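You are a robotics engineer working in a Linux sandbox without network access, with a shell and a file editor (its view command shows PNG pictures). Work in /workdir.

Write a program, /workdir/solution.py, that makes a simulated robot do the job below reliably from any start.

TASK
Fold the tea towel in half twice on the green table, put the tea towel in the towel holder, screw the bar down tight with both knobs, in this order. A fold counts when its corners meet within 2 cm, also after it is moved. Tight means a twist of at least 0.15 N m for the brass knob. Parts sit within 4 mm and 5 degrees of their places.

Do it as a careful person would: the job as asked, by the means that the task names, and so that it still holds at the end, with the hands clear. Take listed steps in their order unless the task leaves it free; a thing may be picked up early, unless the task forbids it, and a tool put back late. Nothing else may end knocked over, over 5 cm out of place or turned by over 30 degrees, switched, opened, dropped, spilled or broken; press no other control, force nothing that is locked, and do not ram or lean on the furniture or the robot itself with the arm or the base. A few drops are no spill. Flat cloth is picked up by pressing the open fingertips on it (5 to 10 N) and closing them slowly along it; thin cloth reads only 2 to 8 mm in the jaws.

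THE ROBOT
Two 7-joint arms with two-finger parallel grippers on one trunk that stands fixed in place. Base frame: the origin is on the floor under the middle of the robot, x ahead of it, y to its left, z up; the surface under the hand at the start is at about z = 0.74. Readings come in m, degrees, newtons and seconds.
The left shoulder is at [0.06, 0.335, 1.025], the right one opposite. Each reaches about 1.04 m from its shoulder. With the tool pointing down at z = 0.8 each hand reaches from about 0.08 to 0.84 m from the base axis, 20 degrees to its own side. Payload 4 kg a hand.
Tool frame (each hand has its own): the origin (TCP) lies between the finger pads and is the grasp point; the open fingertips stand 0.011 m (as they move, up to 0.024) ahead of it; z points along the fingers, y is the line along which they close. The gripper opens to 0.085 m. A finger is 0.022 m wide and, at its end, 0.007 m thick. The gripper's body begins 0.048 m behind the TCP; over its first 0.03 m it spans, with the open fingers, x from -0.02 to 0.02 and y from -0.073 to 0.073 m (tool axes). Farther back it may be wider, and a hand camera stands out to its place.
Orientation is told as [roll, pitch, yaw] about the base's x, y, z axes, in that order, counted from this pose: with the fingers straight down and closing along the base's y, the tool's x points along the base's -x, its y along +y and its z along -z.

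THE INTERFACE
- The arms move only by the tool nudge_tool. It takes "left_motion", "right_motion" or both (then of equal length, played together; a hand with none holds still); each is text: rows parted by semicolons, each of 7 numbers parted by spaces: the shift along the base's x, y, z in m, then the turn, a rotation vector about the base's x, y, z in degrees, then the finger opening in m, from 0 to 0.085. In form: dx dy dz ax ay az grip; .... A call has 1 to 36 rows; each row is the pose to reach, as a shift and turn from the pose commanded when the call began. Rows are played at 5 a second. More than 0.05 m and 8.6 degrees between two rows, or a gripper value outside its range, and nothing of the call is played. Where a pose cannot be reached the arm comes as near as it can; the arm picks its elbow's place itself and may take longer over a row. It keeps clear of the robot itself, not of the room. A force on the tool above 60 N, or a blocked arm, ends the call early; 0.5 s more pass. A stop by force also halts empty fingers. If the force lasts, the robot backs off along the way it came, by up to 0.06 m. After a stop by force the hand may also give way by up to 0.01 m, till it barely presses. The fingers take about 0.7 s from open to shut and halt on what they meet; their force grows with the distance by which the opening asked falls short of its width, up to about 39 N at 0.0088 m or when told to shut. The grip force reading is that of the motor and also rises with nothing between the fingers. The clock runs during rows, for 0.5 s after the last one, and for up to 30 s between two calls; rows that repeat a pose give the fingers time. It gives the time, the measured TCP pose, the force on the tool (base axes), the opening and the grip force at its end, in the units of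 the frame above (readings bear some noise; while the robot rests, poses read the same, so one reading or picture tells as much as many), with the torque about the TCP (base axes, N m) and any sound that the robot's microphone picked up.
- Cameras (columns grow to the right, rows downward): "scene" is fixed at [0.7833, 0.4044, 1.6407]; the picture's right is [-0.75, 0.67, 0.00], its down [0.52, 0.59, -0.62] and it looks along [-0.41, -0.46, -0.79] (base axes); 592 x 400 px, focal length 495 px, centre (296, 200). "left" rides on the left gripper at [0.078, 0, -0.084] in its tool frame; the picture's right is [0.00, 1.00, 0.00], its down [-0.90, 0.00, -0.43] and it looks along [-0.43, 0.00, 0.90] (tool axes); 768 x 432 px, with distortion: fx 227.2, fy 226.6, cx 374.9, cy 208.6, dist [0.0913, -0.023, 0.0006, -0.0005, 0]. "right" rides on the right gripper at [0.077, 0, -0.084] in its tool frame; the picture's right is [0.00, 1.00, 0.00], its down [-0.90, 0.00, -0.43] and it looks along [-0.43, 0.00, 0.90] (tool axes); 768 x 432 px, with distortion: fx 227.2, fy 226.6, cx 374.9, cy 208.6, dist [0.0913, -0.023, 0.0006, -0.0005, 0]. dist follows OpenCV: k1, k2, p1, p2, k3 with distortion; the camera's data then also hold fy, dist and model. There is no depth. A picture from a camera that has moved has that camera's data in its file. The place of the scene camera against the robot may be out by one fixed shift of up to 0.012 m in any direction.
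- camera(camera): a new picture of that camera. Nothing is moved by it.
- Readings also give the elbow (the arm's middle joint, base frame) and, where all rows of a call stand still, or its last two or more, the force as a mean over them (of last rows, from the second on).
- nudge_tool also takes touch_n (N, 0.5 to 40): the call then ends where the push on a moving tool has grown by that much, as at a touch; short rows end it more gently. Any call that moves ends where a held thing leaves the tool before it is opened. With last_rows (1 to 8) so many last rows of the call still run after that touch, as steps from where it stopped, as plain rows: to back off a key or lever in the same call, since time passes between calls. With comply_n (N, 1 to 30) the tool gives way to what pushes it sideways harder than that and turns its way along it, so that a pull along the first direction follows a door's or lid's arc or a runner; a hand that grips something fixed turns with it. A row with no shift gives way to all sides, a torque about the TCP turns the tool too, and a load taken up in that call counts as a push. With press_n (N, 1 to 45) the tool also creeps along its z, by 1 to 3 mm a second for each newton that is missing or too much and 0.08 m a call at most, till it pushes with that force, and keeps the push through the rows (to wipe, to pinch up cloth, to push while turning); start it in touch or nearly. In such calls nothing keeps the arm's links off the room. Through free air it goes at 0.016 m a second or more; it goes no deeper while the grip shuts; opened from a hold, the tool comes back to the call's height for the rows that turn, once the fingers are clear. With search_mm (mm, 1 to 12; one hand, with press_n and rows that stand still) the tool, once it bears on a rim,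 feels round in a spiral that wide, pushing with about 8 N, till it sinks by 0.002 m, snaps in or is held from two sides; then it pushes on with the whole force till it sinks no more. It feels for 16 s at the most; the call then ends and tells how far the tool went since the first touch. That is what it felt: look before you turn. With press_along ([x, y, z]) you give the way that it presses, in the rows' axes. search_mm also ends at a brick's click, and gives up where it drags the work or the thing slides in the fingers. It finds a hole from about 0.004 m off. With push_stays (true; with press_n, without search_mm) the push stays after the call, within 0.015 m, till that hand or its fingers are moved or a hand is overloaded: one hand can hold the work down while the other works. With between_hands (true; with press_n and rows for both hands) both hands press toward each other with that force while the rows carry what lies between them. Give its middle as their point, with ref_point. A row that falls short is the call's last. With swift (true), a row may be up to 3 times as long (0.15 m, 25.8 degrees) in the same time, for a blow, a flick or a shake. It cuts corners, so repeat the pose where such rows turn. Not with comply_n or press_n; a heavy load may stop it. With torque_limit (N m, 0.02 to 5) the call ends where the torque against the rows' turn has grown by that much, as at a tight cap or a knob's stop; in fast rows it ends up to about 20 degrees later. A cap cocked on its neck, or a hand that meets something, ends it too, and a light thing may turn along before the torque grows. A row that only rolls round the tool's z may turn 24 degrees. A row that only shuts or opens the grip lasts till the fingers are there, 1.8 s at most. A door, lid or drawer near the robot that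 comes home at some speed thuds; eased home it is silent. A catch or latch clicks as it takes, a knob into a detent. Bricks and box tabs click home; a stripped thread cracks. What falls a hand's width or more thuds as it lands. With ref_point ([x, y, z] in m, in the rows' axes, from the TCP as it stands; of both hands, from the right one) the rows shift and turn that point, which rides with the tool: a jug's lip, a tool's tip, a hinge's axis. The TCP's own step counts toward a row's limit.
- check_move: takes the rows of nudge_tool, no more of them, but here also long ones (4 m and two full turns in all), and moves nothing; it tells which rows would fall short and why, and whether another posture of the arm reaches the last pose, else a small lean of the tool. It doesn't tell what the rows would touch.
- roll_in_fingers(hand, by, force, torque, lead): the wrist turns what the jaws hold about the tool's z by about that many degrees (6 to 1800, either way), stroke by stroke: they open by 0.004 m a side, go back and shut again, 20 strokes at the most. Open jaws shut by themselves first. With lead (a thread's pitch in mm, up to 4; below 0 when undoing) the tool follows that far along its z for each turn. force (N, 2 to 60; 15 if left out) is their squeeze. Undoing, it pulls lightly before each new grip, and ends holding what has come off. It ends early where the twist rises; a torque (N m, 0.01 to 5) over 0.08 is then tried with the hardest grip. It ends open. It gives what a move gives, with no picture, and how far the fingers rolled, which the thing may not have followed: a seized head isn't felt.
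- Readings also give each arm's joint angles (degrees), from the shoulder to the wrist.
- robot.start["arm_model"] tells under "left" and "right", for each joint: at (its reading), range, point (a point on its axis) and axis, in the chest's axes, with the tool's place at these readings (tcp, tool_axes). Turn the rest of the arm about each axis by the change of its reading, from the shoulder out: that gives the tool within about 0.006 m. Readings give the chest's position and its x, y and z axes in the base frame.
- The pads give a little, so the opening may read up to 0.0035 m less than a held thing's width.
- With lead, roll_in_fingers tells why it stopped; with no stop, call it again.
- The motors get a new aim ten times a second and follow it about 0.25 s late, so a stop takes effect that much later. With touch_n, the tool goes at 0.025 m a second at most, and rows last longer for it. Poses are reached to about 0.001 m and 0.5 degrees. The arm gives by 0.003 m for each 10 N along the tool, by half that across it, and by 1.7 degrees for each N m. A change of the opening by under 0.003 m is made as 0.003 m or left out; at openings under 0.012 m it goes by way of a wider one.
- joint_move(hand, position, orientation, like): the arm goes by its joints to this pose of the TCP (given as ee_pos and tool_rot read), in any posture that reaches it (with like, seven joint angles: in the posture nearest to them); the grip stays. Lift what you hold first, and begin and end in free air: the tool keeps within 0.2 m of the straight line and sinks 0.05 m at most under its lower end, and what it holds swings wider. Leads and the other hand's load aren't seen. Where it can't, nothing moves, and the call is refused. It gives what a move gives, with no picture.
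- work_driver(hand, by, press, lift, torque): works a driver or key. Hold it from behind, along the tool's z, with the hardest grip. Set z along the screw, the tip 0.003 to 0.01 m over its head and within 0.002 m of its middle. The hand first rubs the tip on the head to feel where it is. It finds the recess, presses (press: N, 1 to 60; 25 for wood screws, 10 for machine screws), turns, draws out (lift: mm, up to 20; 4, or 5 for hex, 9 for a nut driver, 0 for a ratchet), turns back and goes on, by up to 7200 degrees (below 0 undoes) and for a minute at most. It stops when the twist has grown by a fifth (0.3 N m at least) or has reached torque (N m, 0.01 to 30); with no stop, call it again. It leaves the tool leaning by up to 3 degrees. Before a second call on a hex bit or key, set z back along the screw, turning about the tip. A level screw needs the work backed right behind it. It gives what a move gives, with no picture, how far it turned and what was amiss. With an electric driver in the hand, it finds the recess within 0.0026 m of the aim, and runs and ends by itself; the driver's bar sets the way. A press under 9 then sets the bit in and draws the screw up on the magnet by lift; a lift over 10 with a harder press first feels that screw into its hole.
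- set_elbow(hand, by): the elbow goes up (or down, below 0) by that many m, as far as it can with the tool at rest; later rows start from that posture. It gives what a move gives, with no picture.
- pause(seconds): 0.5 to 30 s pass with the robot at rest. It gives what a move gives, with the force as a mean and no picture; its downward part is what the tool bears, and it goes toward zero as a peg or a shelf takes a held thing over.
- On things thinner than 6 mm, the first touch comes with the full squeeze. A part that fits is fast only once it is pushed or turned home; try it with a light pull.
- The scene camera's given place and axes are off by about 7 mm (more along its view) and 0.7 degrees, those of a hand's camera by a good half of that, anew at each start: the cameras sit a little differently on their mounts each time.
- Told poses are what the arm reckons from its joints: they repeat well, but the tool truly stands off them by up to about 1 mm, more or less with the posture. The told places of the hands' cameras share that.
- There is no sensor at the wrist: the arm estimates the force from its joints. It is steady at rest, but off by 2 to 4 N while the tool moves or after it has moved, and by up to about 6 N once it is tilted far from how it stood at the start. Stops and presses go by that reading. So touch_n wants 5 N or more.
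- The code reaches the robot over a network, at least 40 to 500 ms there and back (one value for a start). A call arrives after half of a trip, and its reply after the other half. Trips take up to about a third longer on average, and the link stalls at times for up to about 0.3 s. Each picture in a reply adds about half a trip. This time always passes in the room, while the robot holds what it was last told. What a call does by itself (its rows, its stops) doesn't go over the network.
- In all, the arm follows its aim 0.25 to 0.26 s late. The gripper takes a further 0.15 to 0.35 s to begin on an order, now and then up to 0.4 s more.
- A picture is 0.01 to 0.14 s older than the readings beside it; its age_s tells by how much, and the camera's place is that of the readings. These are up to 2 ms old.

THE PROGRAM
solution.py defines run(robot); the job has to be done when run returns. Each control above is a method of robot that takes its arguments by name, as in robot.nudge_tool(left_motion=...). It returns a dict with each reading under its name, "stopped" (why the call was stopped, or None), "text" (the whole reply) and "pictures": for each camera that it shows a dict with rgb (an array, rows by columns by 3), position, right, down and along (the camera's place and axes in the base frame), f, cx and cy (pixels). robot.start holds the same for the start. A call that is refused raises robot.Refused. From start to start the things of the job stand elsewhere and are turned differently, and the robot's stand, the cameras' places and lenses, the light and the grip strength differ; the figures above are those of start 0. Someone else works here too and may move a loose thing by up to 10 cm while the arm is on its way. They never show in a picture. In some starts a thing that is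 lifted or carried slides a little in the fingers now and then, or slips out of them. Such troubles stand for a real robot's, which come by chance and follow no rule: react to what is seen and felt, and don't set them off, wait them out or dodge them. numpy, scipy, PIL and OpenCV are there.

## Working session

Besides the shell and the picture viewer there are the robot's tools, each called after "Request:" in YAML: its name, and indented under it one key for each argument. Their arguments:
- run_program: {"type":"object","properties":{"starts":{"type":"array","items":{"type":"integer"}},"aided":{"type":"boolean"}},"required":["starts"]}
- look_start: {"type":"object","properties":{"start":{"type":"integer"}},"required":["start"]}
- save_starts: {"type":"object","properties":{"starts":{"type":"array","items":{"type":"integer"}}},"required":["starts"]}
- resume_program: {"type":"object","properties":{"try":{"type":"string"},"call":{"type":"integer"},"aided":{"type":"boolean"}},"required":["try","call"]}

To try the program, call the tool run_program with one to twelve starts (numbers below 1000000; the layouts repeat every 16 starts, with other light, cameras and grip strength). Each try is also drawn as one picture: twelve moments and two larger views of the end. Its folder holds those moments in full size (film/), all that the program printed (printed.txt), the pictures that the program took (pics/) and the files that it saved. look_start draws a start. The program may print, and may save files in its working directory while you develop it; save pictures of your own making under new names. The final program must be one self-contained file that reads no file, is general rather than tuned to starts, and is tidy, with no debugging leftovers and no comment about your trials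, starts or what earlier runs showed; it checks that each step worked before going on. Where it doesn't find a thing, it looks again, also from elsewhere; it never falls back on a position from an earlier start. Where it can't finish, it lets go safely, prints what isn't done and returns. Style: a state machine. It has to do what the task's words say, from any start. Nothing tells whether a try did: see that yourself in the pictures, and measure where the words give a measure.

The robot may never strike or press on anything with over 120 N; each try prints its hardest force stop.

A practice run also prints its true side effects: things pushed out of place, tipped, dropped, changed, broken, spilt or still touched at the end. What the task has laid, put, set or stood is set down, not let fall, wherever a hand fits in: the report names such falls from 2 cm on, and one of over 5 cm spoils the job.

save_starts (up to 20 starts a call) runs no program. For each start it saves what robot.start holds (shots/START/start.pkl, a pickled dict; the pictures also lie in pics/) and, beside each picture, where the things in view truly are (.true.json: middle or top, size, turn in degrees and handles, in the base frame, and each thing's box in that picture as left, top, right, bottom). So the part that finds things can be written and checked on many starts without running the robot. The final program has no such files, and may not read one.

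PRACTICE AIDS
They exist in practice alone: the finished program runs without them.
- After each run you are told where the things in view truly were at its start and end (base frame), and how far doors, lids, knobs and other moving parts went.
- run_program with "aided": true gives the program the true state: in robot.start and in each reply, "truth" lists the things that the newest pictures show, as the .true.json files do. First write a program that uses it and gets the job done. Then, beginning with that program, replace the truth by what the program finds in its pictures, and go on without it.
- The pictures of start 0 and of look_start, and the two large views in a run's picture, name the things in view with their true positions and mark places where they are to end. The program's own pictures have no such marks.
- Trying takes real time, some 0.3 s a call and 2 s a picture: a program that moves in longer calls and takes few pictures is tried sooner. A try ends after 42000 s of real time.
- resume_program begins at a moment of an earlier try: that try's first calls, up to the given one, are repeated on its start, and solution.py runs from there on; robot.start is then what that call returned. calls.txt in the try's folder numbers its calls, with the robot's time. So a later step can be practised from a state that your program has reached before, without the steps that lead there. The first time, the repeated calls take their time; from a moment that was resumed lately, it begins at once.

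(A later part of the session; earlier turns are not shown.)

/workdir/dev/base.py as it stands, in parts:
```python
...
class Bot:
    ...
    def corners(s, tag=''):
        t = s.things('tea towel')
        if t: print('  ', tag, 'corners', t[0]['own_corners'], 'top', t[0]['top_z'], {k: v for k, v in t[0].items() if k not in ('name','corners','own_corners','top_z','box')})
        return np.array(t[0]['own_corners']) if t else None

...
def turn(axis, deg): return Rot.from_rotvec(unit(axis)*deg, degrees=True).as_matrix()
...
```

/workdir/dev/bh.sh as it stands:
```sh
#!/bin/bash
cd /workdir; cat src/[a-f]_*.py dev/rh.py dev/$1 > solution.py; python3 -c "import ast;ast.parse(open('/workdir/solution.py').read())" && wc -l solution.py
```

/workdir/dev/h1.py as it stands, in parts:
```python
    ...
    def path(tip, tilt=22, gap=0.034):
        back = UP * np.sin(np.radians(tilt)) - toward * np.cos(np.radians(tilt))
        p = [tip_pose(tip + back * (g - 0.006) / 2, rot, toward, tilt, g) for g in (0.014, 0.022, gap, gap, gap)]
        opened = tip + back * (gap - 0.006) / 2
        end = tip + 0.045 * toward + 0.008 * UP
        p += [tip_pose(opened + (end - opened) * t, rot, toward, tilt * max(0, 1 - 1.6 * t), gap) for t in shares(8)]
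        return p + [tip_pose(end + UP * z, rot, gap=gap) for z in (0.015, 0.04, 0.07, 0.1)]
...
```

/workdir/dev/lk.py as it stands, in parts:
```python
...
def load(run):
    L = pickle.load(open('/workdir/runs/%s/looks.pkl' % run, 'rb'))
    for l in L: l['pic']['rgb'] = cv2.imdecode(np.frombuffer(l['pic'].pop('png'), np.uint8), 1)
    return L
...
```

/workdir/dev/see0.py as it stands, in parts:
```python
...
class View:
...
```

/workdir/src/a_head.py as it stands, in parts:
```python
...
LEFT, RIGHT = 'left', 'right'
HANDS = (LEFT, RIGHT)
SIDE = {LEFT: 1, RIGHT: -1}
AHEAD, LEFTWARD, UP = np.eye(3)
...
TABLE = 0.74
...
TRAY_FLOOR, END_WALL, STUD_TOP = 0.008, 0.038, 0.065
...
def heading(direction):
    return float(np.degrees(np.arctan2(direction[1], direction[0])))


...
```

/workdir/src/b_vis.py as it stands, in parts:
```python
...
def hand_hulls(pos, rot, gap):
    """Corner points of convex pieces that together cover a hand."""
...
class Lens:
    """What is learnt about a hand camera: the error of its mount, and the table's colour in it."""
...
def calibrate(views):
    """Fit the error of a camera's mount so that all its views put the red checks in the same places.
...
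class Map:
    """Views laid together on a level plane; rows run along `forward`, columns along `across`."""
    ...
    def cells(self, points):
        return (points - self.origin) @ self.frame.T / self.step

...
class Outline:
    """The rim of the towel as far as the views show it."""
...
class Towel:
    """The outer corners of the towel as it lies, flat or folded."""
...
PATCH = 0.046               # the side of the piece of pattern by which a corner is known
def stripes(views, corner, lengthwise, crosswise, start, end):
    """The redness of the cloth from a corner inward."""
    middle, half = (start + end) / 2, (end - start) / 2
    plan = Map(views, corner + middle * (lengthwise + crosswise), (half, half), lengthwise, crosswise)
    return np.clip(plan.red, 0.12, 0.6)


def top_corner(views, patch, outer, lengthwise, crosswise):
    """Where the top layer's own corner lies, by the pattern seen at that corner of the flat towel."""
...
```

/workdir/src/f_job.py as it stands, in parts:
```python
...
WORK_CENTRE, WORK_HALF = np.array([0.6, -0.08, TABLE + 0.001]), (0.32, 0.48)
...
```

View /workdir/runs/046_start206/film.png

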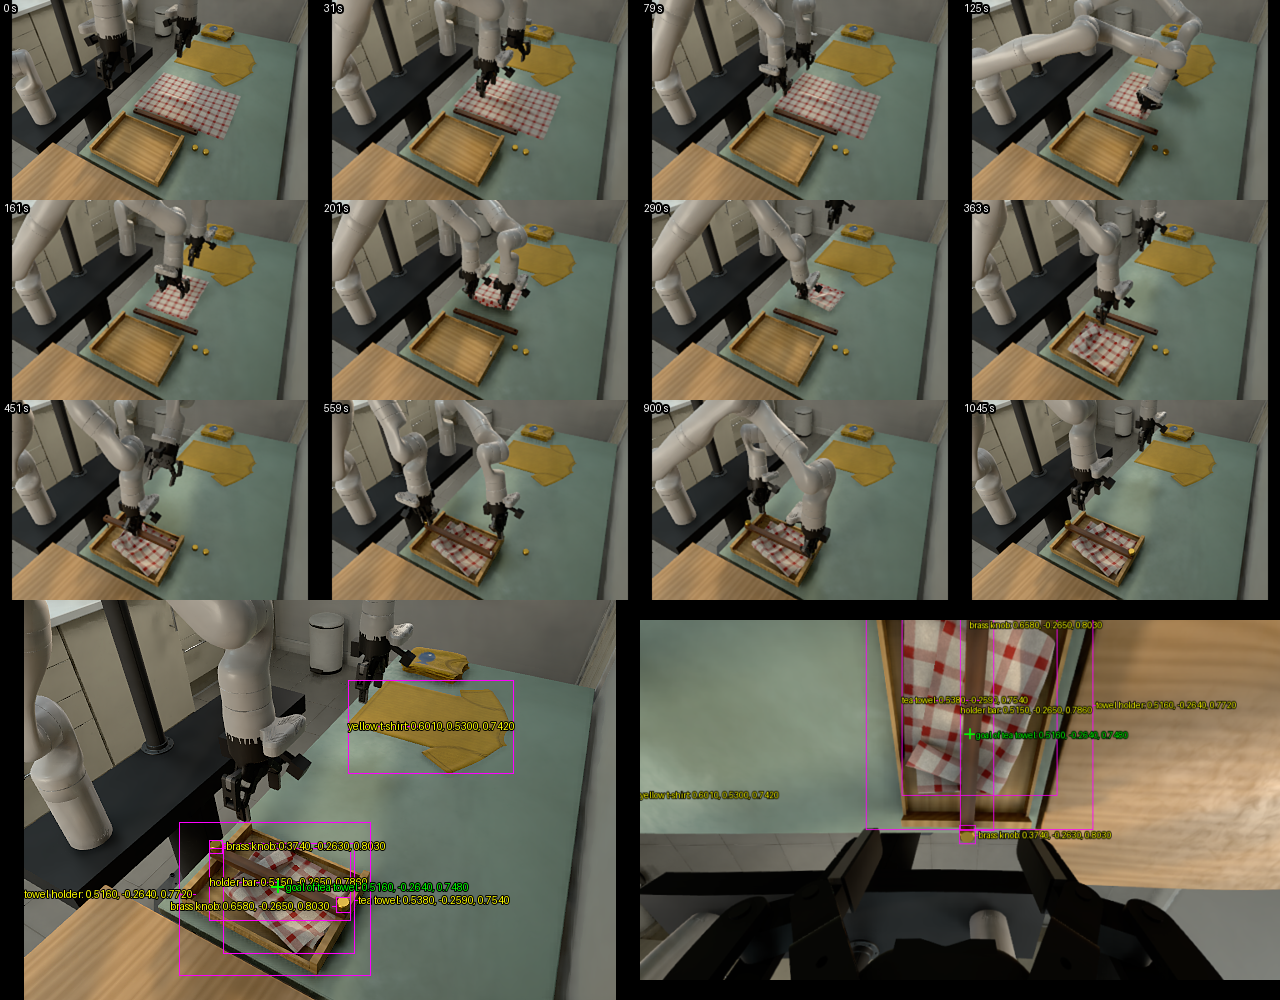

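```bash
cd /workdir; cat > dev/mont.py <<'E'
import sys,cv2,numpy as np
# mont.py DIR cols scale name...
d=sys.argv[1];cols=int(sys.argv[2]);s=float(sys.argv[3]);ims=[]
for n in sys.argv[4:]:
    im=cv2.imread(f'{d}/pics/{n}.png');im=cv2.resize(im,(int(768*s),int(432*s)),interpolation=cv2.INTER_AREA)
    cv2.putText(im,n,(5,18),0,0.6,(0,255,255),2);ims.append(im)
while len(ims)%cols: ims.append(np.zeros_like(ims[0]))
cv2.imwrite('/workdir/dev/m.png',np.vstack([np.hstack(ims[i:i+cols]) for i in range(0,len(ims),cols)]))
E
python3 dev/mont.py runs/046_start206 2 0.9 119_left 135_right 145_left 151_left 159_right 170_right 173_right 182_right; sed -n 130,200p runs/046_start206/calls.txt | tr '\n' ';'
```

```text
130 330.9 s nudge_tool;131 332.4 s pause;132 332.8 s camera;133 335.6 s nudge_tool;134 337.1 s pause;135 337.5 s camera;136 344.0 s joint_move;137 345.9 s nudge_tool;138 347.3 s pause;139 347.8 s camera;140 349.7 s nudge_tool;141 351.1 s pause;142 351.6 s camera;143 353.4 s nudge_tool;144 355.0 s nudge_tool;145 356.9 s nudge_tool;146 360.1 s nudge_tool;147 361.5 s nudge_tool;148 363.4 s nudge_tool;149 364.8 s pause;150 365.4 s camera;151 367.9 s nudge_tool;152 369.5 s nudge_tool;153 371.5 s nudge_tool;154 374.7 s nudge_tool;155 376.1 s nudge_tool;156 377.6 s nudge_tool;157 379.0 s pause;158 379.5 s camera;159 381.5 s nudge_tool;160 383.1 s nudge_tool;161 385.1 s nudge_tool;162 388.2 s nudge_tool;163 389.6 s nudge_tool;164 391.6 s nudge_tool;165 393.0 s pause;166 393.5 s camera;167 400.2 s joint_move;168 401.9 s nudge_tool;169 403.4 s pause;170 404.0 s camera;171 406.5 s nudge_tool;172 408.0 s pause;173 408.4 s camera;174 411.1 s nudge_tool;175 412.6 s pause;176 413.1 s camera;177 414.9 s nudge_tool;178 416.3 s pause;179 416.8 s camera;180 418.6 s nudge_tool;181 420.1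 s pause;182 420.6 s camera;183 427.1 s joint_move;184 429.1 s nudge_tool;185 435.0 s joint_move;186 437.1 s nudge_tool;187 438.6 s pause;188 439.1 s camera;189 441.6 s nudge_tool;190 444.3 s nudge_tool;191 445.9 s nudge_tool;192 447.6 s nudge_tool;193 449.6 s nudge_tool;194 451.0 s pause;195 451.5 s camera;196 453.1 s nudge_tool;197 455.5 s nudge_tool;198 460.3 s nudge_tool;199 461.9 s nudge_tool;200 464.4 s nudge_tool;
```

View /workdir/dev/m.png

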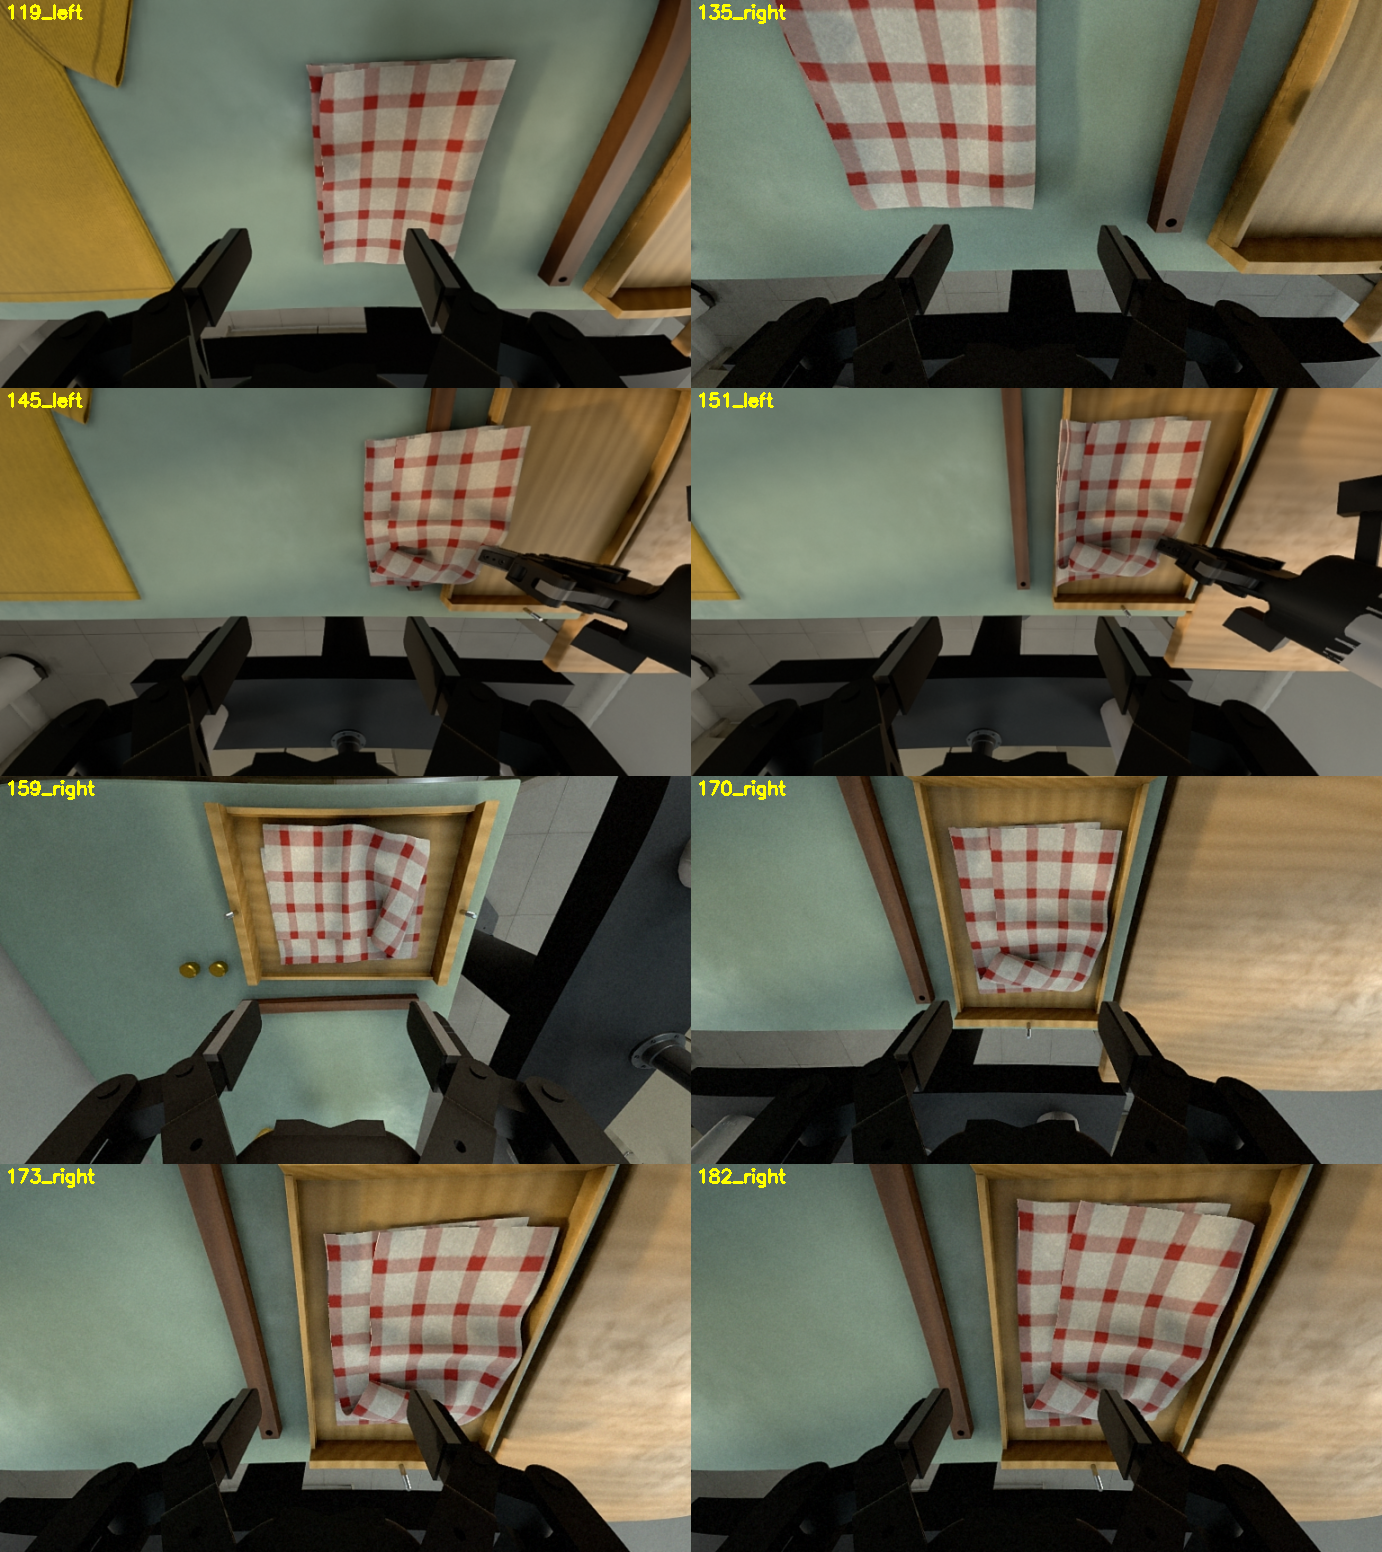

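```bash
cd /workdir; ls dev; cat dev/hv.sh dev/rh.py; for f in dev/h[0-9]*.py; do echo "== $f"; cat $f; done | head -220
```

```text
base.py
bh.sh
build.sh
buildr.sh
c1.py
c2.py
c3.py
c4.py
cases.py
crop.py
cs.sh
e1.py
e10.py
e11.py
e12.py
e13.py
e2.py
e3.py
e4.py
e5.py
e6.py
e7.py
e8.py
e9.py
ed.py
f2.py
gp.py
h1.py
h2.py
h3.py
h4.py
hv.sh
ik.py
kev.py
kset.py
lg.py
lk.py
m.png
mkcases.py
mktex.py
mock.py
mock2.py
mont.py
nth.sh
off.py
p1.py
p2.py
p3.py
p4.py
p5.py
ph.py
pr.sh
r1.py
r2.py
rep.py
rh.py
rs.py
see0.py
sq.py
st.py
t1.py
t2.py
t3.py
t4.py
t5.py
t6.py
tex.npy
v.sh
wrap.py
x0.py
x1.py
x2.py
x3.py
#!/bin/bash
cd /workdir; dev/bh.sh $1 >/dev/null; echo "V = dict($2)" >> solution.py


# ================= resumed experiments (development only)
import os, time, traceback, itertools
class Rec:
    def __init__(s, robot): s.r, s.Refused, s.start, s.c, s.ims = robot, robot.Refused, robot.start, None, []; s.keep(robot.start)
    def keep(s, o):
        T = o.get('truth'); T = T['things'] if isinstance(T, dict) else T or []
        for t in T:
            if t['name'] == 'tea towel': s.c = np.array(t['own_corners']); s.top = t['top_z']
        s.o = o
    def __getattr__(s, name):
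        def call(**kw):
            o = getattr(s.r, name)(**kw); s.keep(o); [print('  NOTE', ln[:200]) for ln in o['text'].split('\n') if 'short' in ln or 'stopped' in ln]; return o
        return call
    def say(s, tag, arms=None, hand=LEFT):
        c = s.c; print(tag, '' if arms is None else 'tip%s g%.1f' % ((1000 * arms.tip(hand)).round().astype(int).tolist(), 1000 * arms.gap(hand)), 'c1', (1000 * c[1]).round().astype(int).tolist(), str((1000 * (c[[2, 3, 0]] - c[1])).round().astype(int).tolist()).replace(' ', ''), 'max', round(1000 * max(np.linalg.norm(a - b) for a, b in itertools.combinations(c, 2))))
    def snap(s, tag, hand=LEFT, box=(230, 130, 520, 400), k=1.5):
        p = (s.o.get('pictures') or {}).get(hand) or s.camera(camera=hand)['pictures'][hand]
        im = cv2.resize(p['rgb'][box[1]:box[3], box[0]:box[2]], None, fx=k, fy=k, interpolation=cv2.INTER_CUBIC).copy()
        cv2.putText(im, tag, (4, 16), 0, .55, (255, 255, 0), 2); s.ims.append(im)
    def save(s, cols=4):
        if not s.ims: return
        ims = s.ims + [0 * s.ims[0]] * (-len(s.ims) % cols)
        cv2.imwrite('m.png', np.vstack([np.hstack(ims[i:i + cols]) for i in range(0, len(ims), cols)])[..., ::-1])
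def run(robot):
    R = Rec(robot); arms = Arms(R); t0 = time.time()
    try: experiment(arms, R)
    except Exception: print(traceback.format_exc())
    R.save(); print('real %.0f' % (time.time() - t0))
== dev/h1.py
def experiment(arms, R):
    arms.asked = dict.fromkeys(HANDS, 0.0)
    fw = unit(level(arms.rot(LEFT)[:, 0])); toward = left_of(fw); rot = facing(fw)
    def path(tip, tilt=22, gap=0.034):
        back = UP * np.sin(np.radians(tilt)) - toward * np.cos(np.radians(tilt))
        p = [tip_pose(tip + back * (g - 0.006) / 2, rot, toward, tilt, g) for g in (0.014, 0.022, gap, gap, gap)]
        opened = tip + back * (gap - 0.006) / 2
        end = tip + 0.045 * toward + 0.008 * UP
        p += [tip_pose(opened + (end - opened) * t, rot, toward, tilt * max(0, 1 - 1.6 * t), gap) for t in shares(8)]
        return p + [tip_pose(end + UP * z, rot, gap=gap) for z in (0.015, 0.04, 0.07, 0.1)]
    paths = {h: path(arms.tip(h)) for h in HANDS}
    for a, b in ((0, 5), (5, 7), (7, 8), (8, 9), (9, 10), (10, 11), (11, 13), (13, 17)):
        arms.play({h: paths[h][a:b] for h in HANDS}); R.say(str(b), arms); R.snap(str(b))
== dev/h2.py
def experiment(arms, R):
    arms.asked[RIGHT] = 0.0
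    fw = unit(level(arms.rot(RIGHT)[:, 0])); lf = left_of(fw); rot = facing(fw); P = FOUR_LAYERS
    B = dict(hand=RIGHT, box=(230, 130, 520, 400))
    R.say('start', arms, RIGHT); R.snap('start', **B)
    pin = arms.tip(RIGHT); test = lambda: (arms.play({RIGHT: [shifted(arms.pose(RIGHT), z * UP) for z in (0.003, 0.006, 0.006, 0.006)]}), R.say('test', arms, RIGHT))
    test(); arms.move({LEFT: shifted(arms.pose(LEFT), .04 * AHEAD + .14 * LEFTWARD)})
    for n in range(2):
        lay_back(arms, {RIGHT: pin}, lf, {RIGHT: rot}); R.say('back', arms, RIGHT); R.snap('back', **B)
        crease = level(pin - 0.03 * lf)
        arms.travel({RIGHT: tip_pose(level(crease - 0.04 * fw, TABLE + 0.065), rot, gap=WIDE)})
        outline = Outline(arms.look(RIGHT), level(crease, TABLE + 0.003), (0.12, 0.12)); R.snap('look', **B)
        edge = outline.edge(crease, -lf, -0.025, 0.025)[0]; print('edge', edge, 'pin', pin)
        P.take(arms, {RIGHT: edge}, {RIGHT: STOW_DEPTH}, lf, {RIGHT: rot}); R.say('pinch', arms, RIGHT); R.snap('pinch', **B)
        pin = arms.tip(RIGHT); test()
        if arms.gap(RIGHT) > .0038: break
    start = arms.tip(RIGHT); lifted = start + 0.055 * UP - 0.05 * lf
    arms.follow({RIGHT: [tip_pose(start + (lifted - start) * t, rot, -lf, 16 + 14 * t) for t in shares(8)]}); R.say('lift', arms, RIGHT); R.snap('lift', **B)
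    arms.move({RIGHT: shifted(arms.pose(RIGHT), -0.1 * lf)}, step=0.015); R.say('drag', arms, RIGHT)
== dev/h3.py
def experiment(arms, R):
    fw = unit(level(arms.rot(RIGHT)[:, 0])); lf = left_of(fw); rot = facing(fw)
    P = Pinch(V['t'], V['f'], V.get('lean', 16), V.get('spare', 0.012), 0); print(V)
    crease = level(arms.tip(RIGHT) + 0.04 * fw)
    outline = Outline(arms.look(RIGHT), level(crease, TABLE + 0.003), (0.12, 0.12))
    edge = outline.edge(crease, -lf, -0.025, 0.025)[0]
    R.say('start', arms, RIGHT)
    press = arms.press
    def press2(*a, **k):
        press(*a, **k); Rr = arms.rot(RIGHT); gp = arms.gap(RIGHT); c = arms.pos(RIGHT) + Rr[:, 2] * reach(gp); s = abs(Rr[2, 1])
        print('pressed in %.1f out %.1f T%s' % (1000 * (c[2] + s * gp / 2 - .74), 1000 * (c[2] - s * (gp / 2 + .007) - .74), arms.state['right_wrist_torque']))
    arms.press = press2
    P.take(arms, {RIGHT: edge}, {RIGHT: V['d']}, lf, {RIGHT: rot}); R.say('pinch F%s' % arms.state['right_ft_force'], arms, RIGHT)
    start = arms.tip(RIGHT); lifted = start + 0.055 * UP - 0.05 * lf
    arms.follow({RIGHT: [tip_pose(start + (lifted - start) * t, rot, -lf, 16 + 14 * t) for t in shares(8)]}); R.say('lift', arms, RIGHT)
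== dev/h4.py
def experiment(arms, R):
    arms.asked[RIGHT] = 0.0
    fw = unit(level(arms.rot(RIGHT)[:, 0])); lf = left_of(fw); rot = facing(fw); print(V, heading(fw))
    B = dict(hand=LEFT, box=(300, 0, 700, 300), k=1.2)
    R.say('start', arms, RIGHT); R.snap('start', **B)
    tip = arms.tip(RIGHT)
    arms.play({RIGHT: [tip_pose(tip - V['more'] * LEFTWARD, rot, -lf, 25)]}, step=0.008); R.say('more', arms, RIGHT)
    tip = level(arms.tip(RIGHT), TABLE + V['z'])
    for s in V['steps']:
        arms.play({RIGHT: [tip_pose(tip + s * LEFTWARD, rot, -lf, V['tilt'])]}, step=0.005); R.say('back %.3f' % s, arms, RIGHT); R.snap('%.3f' % s, **B)
    arms.play({RIGHT: slip_off_path(arms.tip(RIGHT), -lf, rot, V['tilt'], 0.02, 0.006, 0.008)}); R.say('off', arms, RIGHT); R.snap('off', **B)
```

```bash
cd /workdir; cat src/b_vis.py
```

```text
# ---------------------------------------------------------------- pictures

def hand_hulls(pos, rot, gap):
    """Corner points of convex pieces that together cover a hand."""
    def piece(*slices):
        return pos + np.array([[x, y, z] for xs, ys, z in slices for x in xs for y in ys]) @ rot.T

    tip, half = reach(gap), gap / 2
    pieces = [piece(((-0.04, 0.04), (-0.05, 0.05), -0.06), ((-0.05, 0.05), (-0.05, 0.05), -0.3))]
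    for s in (-1, 1):
        heel = ((-0.018, 0.018), (s * (half - 0.004), s * (half + 0.024)), tip - 0.04)
        pieces.append(piece(((-0.014, 0.014), (s * (half - 0.003), s * (half + 0.011)), tip + 0.003), heel))
        pieces.append(piece(heel, ((-0.024, 0.024), (s * 0.005, s * 0.075), -0.075)))
    return pieces


class Lens:
    """What is learnt about a hand camera: the error of its mount, and the table's colour in it."""
    SPREAD = np.array([0.003, 0.003, 0.007, 0.005, 0.005, 0.005])

    def __init__(self):
        self.error = np.zeros(6)        # shift and turn
        self.table = None


class View:
    """A picture as redness, blueness and lightness, each counted from the table's, and where it is burnt out."""

    def __init__(self, picture, lens, hulls):
        self.lens, self.hulls = lens, hulls
        self.told_place = np.array(picture['position'], float)
        self.told_axes = Rotation.from_matrix([picture['right'], picture['down'], picture['along']]).as_matrix()
        self.matrix = np.array([[picture['f'], 0, picture['cx']], [0, picture['fy'], picture['cy']], [0, 0, 1]])
        self.dist = np.array(picture['dist'], float)
        logs = np.log(cv2.GaussianBlur(picture['rgb'].astype(np.float32), (0, 0), 0.6) + 4)
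        colour = np.dstack([logs[..., 0] - logs[..., 1], logs[..., 2] - logs[..., 1], logs[..., 1]])
        if lens.table is None:
            lit = colour[:len(colour) // 2].reshape(-1, 3)
            lit = lit[lit[:, 2] > np.percentile(lit[:, 2], 80) - 0.7]
            lens.table = np.median(lit[lit[:, 0] < np.percentile(lit[:, 0], 4) + 0.07], axis=0)
        self.colour = np.dstack([colour - lens.table, (logs > np.log((236, 250, 230))).all(axis=2)]).astype(np.float32)

    @property
    def place(self):
        return self.told_place + self.lens.error[:3] @ self.told_axes

    @property
    def axes(self):
        return Rotation.from_rotvec(self.lens.error[3:]).as_matrix() @ self.told_axes

    def pixels(self, points):
        """Where points show in the picture; far outside it for those that do not."""
        local = ((points - self.place) @ self.axes.T).astype(np.float32)
        depth = np.maximum(local[..., 2], 1e-3)
        x, y = local[..., 0] / depth, local[..., 1] / depth
        k1, k2, p1, p2, _ = self.dist
        r2 = x * x + y * y
        radial = 1 + r2 * (k1 + r2 * k2)
        u = (x * radial + 2 * p1 * x * y + p2 * (r2 + 2 * x * x)) * self.matrix[0, 0] + self.matrix[0, 2]
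        v = (y * radial + 2 * p2 * x * y + p1 * (r2 + 2 * y * y)) * self.matrix[1, 1] + self.matrix[1, 2]
        return np.where(r2 < 2.6, u, -100).astype(np.float32), v.astype(np.float32)

    def undistorted(self, pixels):
        return cv2.undistortPoints(np.reshape(pixels, (-1, 1, 2)), self.matrix, self.dist).reshape(-1, 2)

    def on_plane(self, undistorted, z):
        """Where these rays meet a level plane."""
        rays = np.column_stack([undistorted, np.ones(len(undistorted))]) @ self.axes
        return self.place + rays * ((z - self.place[2]) / rays[:, 2:])

    def red_checks(self):
        """Rays through the middles of the towel's whole dark red checks."""
        red, blue, light, _ = np.moveaxis(self.colour, 2, 0)
        dark_red = (red > 0.52) & (blue > -0.45 * red) & (light + red > -0.9)
        cloth = dark_red | ((red > 0.07) & (blue > -0.1) & (light > -0.7))
        labels, _ = ndimage.label(dark_red)
        found = []
        for number, (rows, columns) in enumerate(ndimage.find_objects(labels), 1):
            box = np.s_[rows.start - 3:rows.stop + 3, columns.start - 3:columns.stop + 3]
            blob = labels[box] == number
            whole = blob.shape == (rows.stop - rows.start + 6, columns.stop - columns.start + 6)
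            if whole and 12 <= blob.sum() <= 900 and cloth[box].mean() > 0.97:
                depth = 1 - np.exp(-red[box])
                weight = np.clip(depth - (0.3 + np.percentile(depth[blob], 80)) / 2 + 0.06, 0, 0.12)
                row, column = ndimage.center_of_mass(weight)
                found.append([columns.start - 3 + column, rows.start - 3 + row])
        return self.undistorted(np.array(found)) if found else np.zeros((0, 2))


def calibrate(views):
    """Fit the error of a camera's mount so that all its views put the red checks in the same places.

    Returns whether they now agree."""
    rays = [view.red_checks() for view in views]

    def checks(errors):
        views[0].lens.error = errors * Lens.SPREAD
        return [view.on_plane(ray, TABLE + 0.001)[:, :2] for view, ray in zip(views, rays)]

    def misfit(errors, pairs):
        spots = checks(errors)
        return np.concatenate([np.einsum('nij,nj->ni', weight, spots[i][a] - spots[j][b]).ravel()
                               for i, j, a, b, weight in pairs] + [1.5 * errors])

    errors = np.zeros(6)
    for gate, noise in ((0.018, 0.003), (0.007, 0.0008), (0.005, 0.0003)):
        spots, pairs = checks(errors), []
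        for i, j in zip(*np.triu_indices(len(views), 1)):
            gaps, nearest = cKDTree(spots[j]).query(spots[i])
            mine = np.flatnonzero(gaps < gate)
            if len(mine) > 3:
                # A wrinkle's height moves a check along the parallax only, so that way counts less.
                slant = [(spots[i][mine] - v.place[:2]) / (v.place[2] - TABLE) for v in (views[i], views[j])]
                size = np.linalg.norm(slant[0] - slant[1], axis=1, keepdims=True) + 1e-9
                way = (slant[0] - slant[1]) / size
                weight = np.stack([way / np.hypot(noise, 0.0008 * size), way[:, ::-1] * [1, -1] / noise], 1)
                pairs.append((i, j, mine, nearest[mine], weight))
        if len(pairs) < len(views) - 1:
            checks(0 * errors)
            return False
        fit = least_squares(misfit, errors, args=(pairs,), loss='cauchy', max_nfev=12)
        errors = fit.x
    checks(errors)
    return np.percentile(np.abs(fit.fun[1:-len(errors):2]), 70) * noise < 0.0008


class Map:
    """Views laid together on a level plane; rows run along `forward`, columns along `across`."""

    def __init__(self, views, centre, half, forward=AHEAD, across=None, step=0.001):
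        self.step = step
        self.frame = np.array([forward, left_of(forward) if across is None else across])
        self.origin = centre - np.asarray(half) @ self.frame
        self.views = views
        self.shape = shape = np.round(2 * np.asarray(half) / step).astype(int) + 1
        grid = self.place(np.moveaxis(np.indices(shape), 0, 2))
        colour = np.zeros((*shape, 4), np.float32)
        slant = np.full(shape, np.inf)
        for view in views:
            u, v = view.pixels(grid)
            rows, columns = view.colour.shape[:2]
            shown = (u > 1) & (u < columns - 2) & (v > 1) & (v < rows - 2) & ~self.behind(view, view.hulls)
            own = np.hypot(grid[..., 0] - view.place[0], grid[..., 1] - view.place[1]) + 0.3 * view.place[2]
            better = shown & (own < slant)
            colour[better] = cv2.remap(view.colour, u, v, cv2.INTER_LINEAR)[better]
            slant[better] = own[better]
        self.seen = np.isfinite(slant)
        self.red, self.blue, self.light, self.burnt = np.moveaxis(colour, 2, 0)

    def place(self, cells):
        return self.origin + (np.asarray(cells, float) * self.step) @ self.frame

    def cells(self, points):
        return (points - self.origin) @ self.frame.T / self.step

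    def fill(self, mask, points):
        corners = np.clip(self.cells(points)[:, ::-1], -20000, 20000).astype(np.int32)
        cv2.fillConvexPoly(mask, cv2.convexHull(corners), 1)

    def behind(self, view, hulls):
        """The part of the plane that these convex bodies hide from a view."""
        mask, eye = np.zeros(self.shape, np.uint8), view.place
        for hull in hulls:
            drop = np.maximum(eye[2] - hull[:, 2:], 0.01)
            self.fill(mask, eye + (hull - eye) * (eye[2] - self.origin[2]) / drop)
        return mask > 0

    def morph(self, mask, operation, radius):
        return morph(mask, operation, radius / self.step)

    def within(self, mask, radius):
        return cv2.distanceTransform((~mask).astype(np.uint8), cv2.DIST_L2, 5) * self.step < radius

    def mean_near(self, values, mask, radius):
        """The values' mean over the masked cells around each cell."""
        size = (2 * int(radius / self.step) + 1,) * 2
        weight = cv2.blur(mask.astype(np.float32), size)
        return cv2.blur(np.where(mask, values, 0).astype(np.float32), size) / np.maximum(weight, 1e-6)

    def green(self):
        return self.seen & (self.red < 0.08) & (self.blue > -0.3) & (self.light > -1.6)

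    def light_wood(self):
        return self.seen & (self.red > 0.18) & (self.blue < -0.14) & (self.blue > -0.95)

    def dark_wood(self):
        return self.seen & (self.red > 0.24) & (self.blue < -0.03) & (self.blue > -0.65 * self.red)

    def brass(self):
        return self.seen & (self.red > 0.15) & (self.blue < -0.62) & (self.light > -1.6)

    def glare(self, pink):
        """Burnt-out cells that may be table: it pales around them, and stripes are missing to one side."""
        burnt, size = self.burnt > 0.5, int(0.06 / self.step)
        paling = self.morph((self.red > 0.03) & (self.red < 0.09), cv2.MORPH_OPEN, 0.002)
        amid = ndimage.maximum_filter1d(pink, size, axis=0) & ndimage.maximum_filter1d(pink, size, axis=1)
        return burnt & self.within(paling, 0.025) & ~amid

    def whites(self):
        """The towel's white squares: pale patches near dark red checks."""
        dark_red = self.seen & (self.red > 0.55) & (self.blue > -0.3 * self.red) & (self.light + self.red > -1.0)
        pale = self.seen & (self.red > 0.08) & (self.red < 0.26) & (self.blue > -0.11) & (self.light > -0.75)
        return self.morph(pale, cv2.MORPH_OPEN, 0.003) & self.within(self.morph(dark_red, cv2.MORPH_OPEN, 0.002), 0.045)

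    def brownness(self, white):
        """How much yellower and darker each cell is than towel cloth of its redness would be."""
        tint = self.blue - self.mean_near(self.blue, white, 0.03)
        shade = self.light + self.red - self.mean_near(self.light + self.red, white, 0.03) + 0.45 * (self.red - 0.15)
        return -tint - 0.15 * np.minimum(shade, 0) - 0.25 * np.maximum(self.red - 0.4, 0)

    def cloth(self, leeway):
        """The towel, as its white squares and the stripes around them, and where glare leaves that open."""
        white = self.whites()
        core = self.morph(white, cv2.MORPH_CLOSE, 0.012)
        striped = self.seen & self.within(core, 0.026) & (self.red > 0.08) & (self.brownness(white) < leeway)
        glare = self.glare(striped & (self.red > 0.18))
        mask = self.morph((core | striped) & ~glare, cv2.MORPH_CLOSE, 0.002)
        return ndimage.binary_fill_holes(self.morph(mask, cv2.MORPH_OPEN, 0.002)), glare

    def foreign(self):
        """What is neither table nor towel."""
        white = self.whites()
        other = ~self.within(white, 0.026) | (self.brownness(white) > 0.09)
        return self.morph(self.seen & (self.red > 0.22) & other, cv2.MORPH_OPEN, 0.004)


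# ---------------------------------------------------------------- the towel

class Outline:
    """The rim of the towel as far as the views show it."""

    def __init__(self, views, centre, half, in_tray=False):
        plan = Map(views, centre, half)
        cloth, glare = plan.cloth(0.19 if in_tray else 0.075)
        labels, _ = ndimage.label(cloth)
        sizes = np.bincount(labels.ravel(), minlength=2)[1:]
        if sizes.max() * plan.step ** 2 < 0.004:
            raise Trouble('the towel is not in view')
        self.views, self.plan, self.mask = views, plan, labels == 1 + sizes.argmax()
        rim = self.mask & ~ndimage.binary_erosion(self.mask)
        clear = ndimage.binary_erosion(plan.seen & ~glare, iterations=4)
        self.points, self.clear = plan.place(np.argwhere(rim)), clear[rim]

    def profile(self, near, outward, start, end):
        """The outermost rim points in strips along an edge, as (along, outward) from a point."""
        along, out = (self.points - near) @ left_of(outward), (self.points - near) @ outward
        found = []
        for low in np.arange(min(start, end), max(start, end), 0.003):
            strip = np.flatnonzero((along >= low) & (along < low + 0.003) & (np.abs(out) < 0.05))
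            if len(strip) and self.clear[strip[out[strip].argmax()]]:
                outer = strip[out[strip] > out[strip].max() - 0.002]
                found.append([along[outer].mean(), out[outer].mean()])
        if len(found) < max(4, abs(end - start) / 0.003 / 3):
            raise Trouble('an edge of the towel is hidden')
        return np.array(found)

    def edge(self, near, outward, start=-0.012, end=0.012):
        """The point of an edge that lies outward or inward of a point, and the edge's outward direction."""
        along, out = self.profile(near, outward, start, end).T
        slope = theilslopes(out, along)[0]
        return near + outward * np.median(out - slope * along), unit(outward - slope * left_of(outward))

    def corner(self, one, other):
        """The corner between the edges that face these two ways."""
        best = (self.points @ (one + other)).argmax()
        if not self.clear[best]:
            raise Trouble('a corner of the towel is hidden')
        rough, normals, offsets = self.points[best], [UP], [self.points[best][2]]
        for outward, beside in ((one, other), (other, one)):
            inward = -np.sign(beside @ left_of(outward))
            point, normal = self.edge(rough, outward, 0.005 * inward, 0.055 * inward)
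            normals.append(normal)
            offsets.append(normal @ point)
        return np.linalg.solve(normals, offsets)

    def forward(self):
        """The direction of those edges that run most nearly away from the robot."""
        angle = cv2.minAreaRect((1000 * self.points[:, :2]).astype(np.float32))[2]
        return turn(UP, (angle + 45) % 90 - 45) @ AHEAD


class Towel:
    """The outer corners of the towel as it lies, flat or folded."""

    def __init__(self, outline):
        self.outline = outline
        forward = outline.forward()
        self.near = {hand: outline.corner(-forward, SIDE[hand] * left_of(forward)) for hand in HANDS}
        self.far = {hand: outline.corner(forward, SIDE[hand] * left_of(forward)) for hand in HANDS}
        along = sum(self.far[hand] - self.near[hand] for hand in HANDS) / 2
        self.forward, self.length = unit(along), np.linalg.norm(along)
        self.left = left_of(self.forward)
        self.width = sum(ends[LEFT] - ends[RIGHT] for ends in (self.near, self.far)) @ self.left / 2
        self.corners = np.array([self.near[RIGHT], self.far[RIGHT], self.far[LEFT], self.near[LEFT]])
        self.centre = self.corners.mean(axis=0)

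    def clearance(self, point):
        """How far a point lies outside the towel."""
        rim = (1000 * self.corners[:, :2]).astype(np.float32)
        return -cv2.pointPolygonTest(rim, (1000 * point[0], 1000 * point[1]), True) / 1000


PATCH = 0.046               # the side of the piece of pattern by which a corner is known


def stripes(views, corner, lengthwise, crosswise, start, end):
    """The redness of the cloth from a corner inward."""
    middle, half = (start + end) / 2, (end - start) / 2
    plan = Map(views, corner + middle * (lengthwise + crosswise), (half, half), lengthwise, crosswise)
    return np.clip(plan.red, 0.12, 0.6)


def top_corner(views, patch, outer, lengthwise, crosswise):
    """Where the top layer's own corner lies, by the pattern seen at that corner of the flat towel."""
    start, peaks = -0.005, []
    for angle in range(-15, 16, 3):
        axes = turn(UP, angle) @ lengthwise, turn(UP, angle) @ crosswise
        score = cv2.matchTemplate(stripes(views, outer, *axes, start, 0.1), patch, cv2.TM_CCOEFF_NORMED)
        for cell in 1 + np.argwhere(((score == ndimage.maximum_filter(score, 15)) & (score > 0.4))[1:, 1:]):
            peaks.append((score[tuple(cell)], outer + (start - 0.002 + 0.001 * cell) @ np.array(axes)))
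    if not peaks:
        raise Trouble('the top corner of the towel cannot be made out')
    # The pattern repeats, so of the good matches the outermost is the corner.
    good = [peak for peak in peaks if peak[0] > 0.8 * max(score for score, _ in peaks)]
    outermost = min(good, key=lambda peak: (peak[1] - outer) @ (lengthwise + crosswise))[1]
    return max((peak for peak in good if distance(peak[1], outermost) < 0.015), key=lambda peak: peak[0])[1]
```

```bash
cd /workdir; cat runs/046_start206/pics/173_right.json; cat > dev/pv.py <<'E'
# load views from the pics of a clean run
import json,glob,os,numpy as np,cv2
exec(''.join(open(f'/workdir/src/{n}.py').read() for n in ('a_head','b_vis','c_parts','d_arms','e_cloth','f_job')))
CAM_AX=np.array([[0,1,0],[-0.9,0,-0.43],[-0.43,0,0.9]]);CAM_AX=Rotation.from_matrix(CAM_AX).as_matrix()
class Run:
    def __init__(s,d):
        s.d=d;s.lens={h:Lens() for h in HANDS};s.names=[os.path.basename(f)[:-4] for f in sorted(glob.glob(d+'/pics/*.png')) if 'scene' not in f]
    def pic(s,n):
        p=json.load(open(f'{s.d}/pics/{n}.json'));p['rgb']=cv2.imread(f'{s.d}/pics/{n}.png')[...,::-1];return p
    def pose(s,n):
        p=s.pic(n);A=np.array([p['right'],p['down'],p['along']]);R=A.T@CAM_AX
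        return np.array(p['position'])-R@np.array([0.0775,0,-0.084]),R
    def view(s,n,gap=0.085):
        return View(s.pic(n),s.lens[n[4:]],hand_hulls(*s.pose(n),gap))
    def survey(s):
        V={}
        for h in HANDS:
            ns=[n for n in s.names if n.endswith(h)][:4];V[h]=[s.view(n) for n in ns]
            ok=calibrate(V[h]) or calibrate(V[h][1:])
        views=V[LEFT][-3:]+V[RIGHT][-3:];s.flat=t=Towel(Outline(views,WORK_CENTRE,WORK_HALF))
        s.patches={(end,hand):stripes(views,corners[hand],sign*t.forward,-SIDE[hand]*t.left,0.002,0.002+PATCH) for end,corners,sign in (('near',t.near,1),('far',t.far,-1)) for hand in HANDS}
    def list(s):
        for n in s.names:
            p,R=s.pose(n);print(n,(1000*p).round().astype(int).tolist(),round(heading(R[:,0])),end=' | ')
E
python3 - <<'E'
exec(open('/workdir/dev/pv.py').read())
r=Run('/workdir/runs/046_start206');r.list();r.survey();print(r.flat.corners)
E
```

```text
{"position": [0.6034, -0.1883, 0.9456], "right": [-0.0123, -0.9999, 0.0015], "down": [-0.9028, 0.0117, 0.4299], "along": [-0.4299, 0.004, -0.9029], "f": 227.2, "cx": 374.9, "cy": 208.6, "fy": 226.6, "dist": [0.0913, -0.023, 0.0006, -0.0005, 0], "model": "radial", "age_s": 0.097}000_left [536, 85, 1005] -180 | 000_right [474, -266, 1071] -180 | 007_left [550, 170, 930] 0 | 010_right [553, -90, 932] 0 | 017_left [579, 181, 951] 90 | 018_right [580, -61, 952] -90 | 022_left [385, 190, 849] 90 | 024_right [397, -25, 851] -90 | 031_right [571, -140, 932] -90 | 034_right [490, -140, 951] -90 | 039_left [378, 201, 815] 90 | 042_right [382, -37, 816] -90 | 051_left [407, 231, 962] 90 | 054_right [410, -7, 961] -90 | 061_left [579, 181, 950] 90 | 062_right [581, -59, 951] -90 | 067_left [530, 257, 860] 1 | 072_right [544, -33, 861] 1 | 077_right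 [571, -139, 930] -90 | 080_right [491, -141, 952] -90 | 087_left [565, -30, 825] 1 | 089_right [396, -32, 825] 2 | 098_left [598, -14, 801] 1 | 101_left [599, 24, 883] 1 | 103_right [439, 20, 888] 2 | 113_left [579, 181, 950] 90 | 114_right [580, -61, 951] -90 | 119_left [536, 156, 861] -2 | 123_right [530, -240, 962] -90 | 127_right [367, -185, 856] -90 | 130_right [650, -184, 857] -90 | 135_right [437, 23, 830] -2 | 145_left [486, 29, 982] 0 | 151_left [485, -109, 981] 0 | 159_right [530, -240, 962] -90 | 162_right [366, -183, 856] -90 | 165_right [650, -182, 856] -90 | 170_right [507, -261, 931] 0 | 173_right [526, -187, 861] -1 | 182_right [526, -187, 861] -1 | 190_right [527, -187, 861] -1 | 199_right [527, -187, 861] -1 | 204_right [530, -240, 961] -90 | 207_right [367, -183, 856] -90 | 210_right [650, -182, 856] -90 | 213_right [570, -140, 931] -90 | 216_right [491, -141, 951] -90 | 223_left [543, 83, 867] -90 | 231_left [514, -82, 950] -90 | 247_right [530, -241, 961] -90 | 250_right [366, -183, 856] -90 | 253_right [650, -182, 856] -90 | 257_right [516, -183, 912] -90 | 260_right [694, -193, 962] -90 | 264_right [638, -166, 856] 0 | 267_right [638, -167, 841] 0 | 271_right [716, -168, 792] 0 | 283_right [372, -184, 856] -90 | 305_right [531, -240, 961] -90 | 308_right [370, -182, 856] -90 | 311_right [654, -183, 856] -90 | 314_right [518, -181, 911] -90 | 318_right [697, -194, 962] -90 | 322_right [682, -164, 856] 0 | 325_right [681, -165, 840] 0 | 329_right [759, -166, 792] 0 | 341_right [659, -183, 856] -90 | [[ 0.36671626 -0.07524876  0.741     ]
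 [ 0.80139815 -0.073       0.741     ]
 [ 0.801       0.237       0.741     ]
 [ 0.364       0.238       0.741     ]]
```

```bash
cd /workdir; cat > dev/tc.py <<'E'
import sys
exec(open('/workdir/dev/pv.py').read())
r=Run(sys.argv[1]);r.survey();ims=[]
v=r.view(sys.argv[2]);t=Towel(Outline([v],np.array([.515,-.265,TABLE+TRAY_FLOOR+.002]),(.22,.24),True));print(t.corners,heading(t.forward))
fw,out,corner=t.forward,t.left,t.far[LEFT];patch=r.patches['far',RIGHT]
for n in sys.argv[3:]:
    vs=[r.view(n)]
    outer=Outline(vs,corner-0.04*(fw+out)+0.002*UP,(.13,.13),True).corner(fw,out);top=top_corner(vs,patch,outer+.003*UP,-fw,-out)
    print(n,outer.round(3),(1000*(top-outer)).round())
    pk=[]
    for angle in range(-15,16,3):
        axes=turn(UP,angle)@-fw,turn(UP,angle)@-out
        sc=cv2.matchTemplate(stripes(vs,outer+.003*UP,*axes,-.005,.1),patch,cv2.TM_CCOEFF_NORMED)
        for c in 1+np.argwhere(((sc==ndimage.maximum_filter(sc,15))&(sc>.4))[1:,1:]): pk.append((round(float(sc[tuple(c)]),2),angle,(c-7).tolist()))
    print(sorted(pk)[::-1][:12])
    m=Map(vs,outer-.04*(fw+out)+.003*UP,(.08,.08),fw,out);im=np.clip((m.red-.05)*400,0,255).astype(np.uint8);im=cv2.cvtColor(cv2.resize(im,None,fx=2,fy=2),cv2.COLOR_GRAY2BGR)
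    for p,c in((outer,(0,255,0)),(top,(0,0,255))): cv2.circle(im,tuple((2*m.cells(p)[::-1]).astype(int).tolist()),4,c,2)
    ims.append(im[::-1,::-1])
pp=np.zeros_like(ims[0]);q=cv2.resize(np.clip((patch-.05)*400,0,255).astype(np.uint8),None,fx=2,fy=2);pp[80:80+len(q),80:80+len(q)]=q[...,None]
cv2.imwrite('/workdir/dev/m.png',np.hstack(ims+[pp]))
E
python3 dev/tc.py runs/046_start206 170_right 173_right 182_right 190_right 199_right
```

```text
[[ 0.41117565 -0.3450899   0.75      ]
 [ 0.61766667 -0.36        0.75      ]
 [ 0.61669555 -0.17703973  0.75      ]
 [ 0.40534709 -0.18657811  0.75      ]] -0.7365506346318321
173_right [ 0.616 -0.182  0.752] [-26.  -3.   3.]
[(0.98, -3, [-4, 39]), (0.97, 0, [-1, 38]), (0.96, 0, [38, 38]), (0.96, -3, [34, 41]), (0.94, 3, [41, 35]), (0.93, -6, [31, 45]), (0.92, 3, [2, 37]), (0.9, 6, [44, 32]), (0.87, -9, [27, 47]), (0.85, 9, [46, 28]), (0.85, 6, [5, 36]), (0.83, -6, [26, 4])]
182_right [ 0.636 -0.182  0.752] [-26.   0.   3.]
[(0.97, -9, [33, 45]), (0.97, -9, [-6, 44]), (0.96, -6, [36, 42]), (0.96, -12, [29, 48]), (0.95, -6, [-3, 43]), (0.93, -3, [40, 39]), (0.9, -15, [25, 51]), (0.89, -3, [1, 42]), (0.87, 0, [43, 36]), (0.84, -9, [26, 4]), (0.83, 0, [4, 40]), (0.83, -6, [27, 2])]
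190_right [ 0.644 -0.183  0.752] [-12.  -3.   3.]
[(0.98, -15, [19, 47]), (0.95, -12, [23, 45]), (0.9, -9, [26, 42]), (0.85, -15, [11, 6]), (0.84, -12, [13, 4]), (0.83, -6, [29, 40]), (0.82, -9, [13, 2]), (0.79, -6, [14, 0]), (0.76, -3, [32, 37]), (0.75, -3, [15, -2]), (0.75, -3, [-6, 44]), (0.74, -15, [50, 11])]
199_right [ 0.648 -0.183  0.752] [-11.  -1.   3.]
[(0.94, -15, [17, 44]), (0.88, -12, [21, 42]), (0.87, -15, [10, 4]), (0.84, -12, [11, 2]), (0.82, -9, [24, 39]), (0.8, -15, [52, 44]), (0.79, -9, [12, 0]), (0.75, -6, [27, 36]), (0.74, -6, [13, -2]), (0.72, -15, [49, 7]), (0.68, -3, [31, 33]), (0.68, -3, [13, -4])]
```

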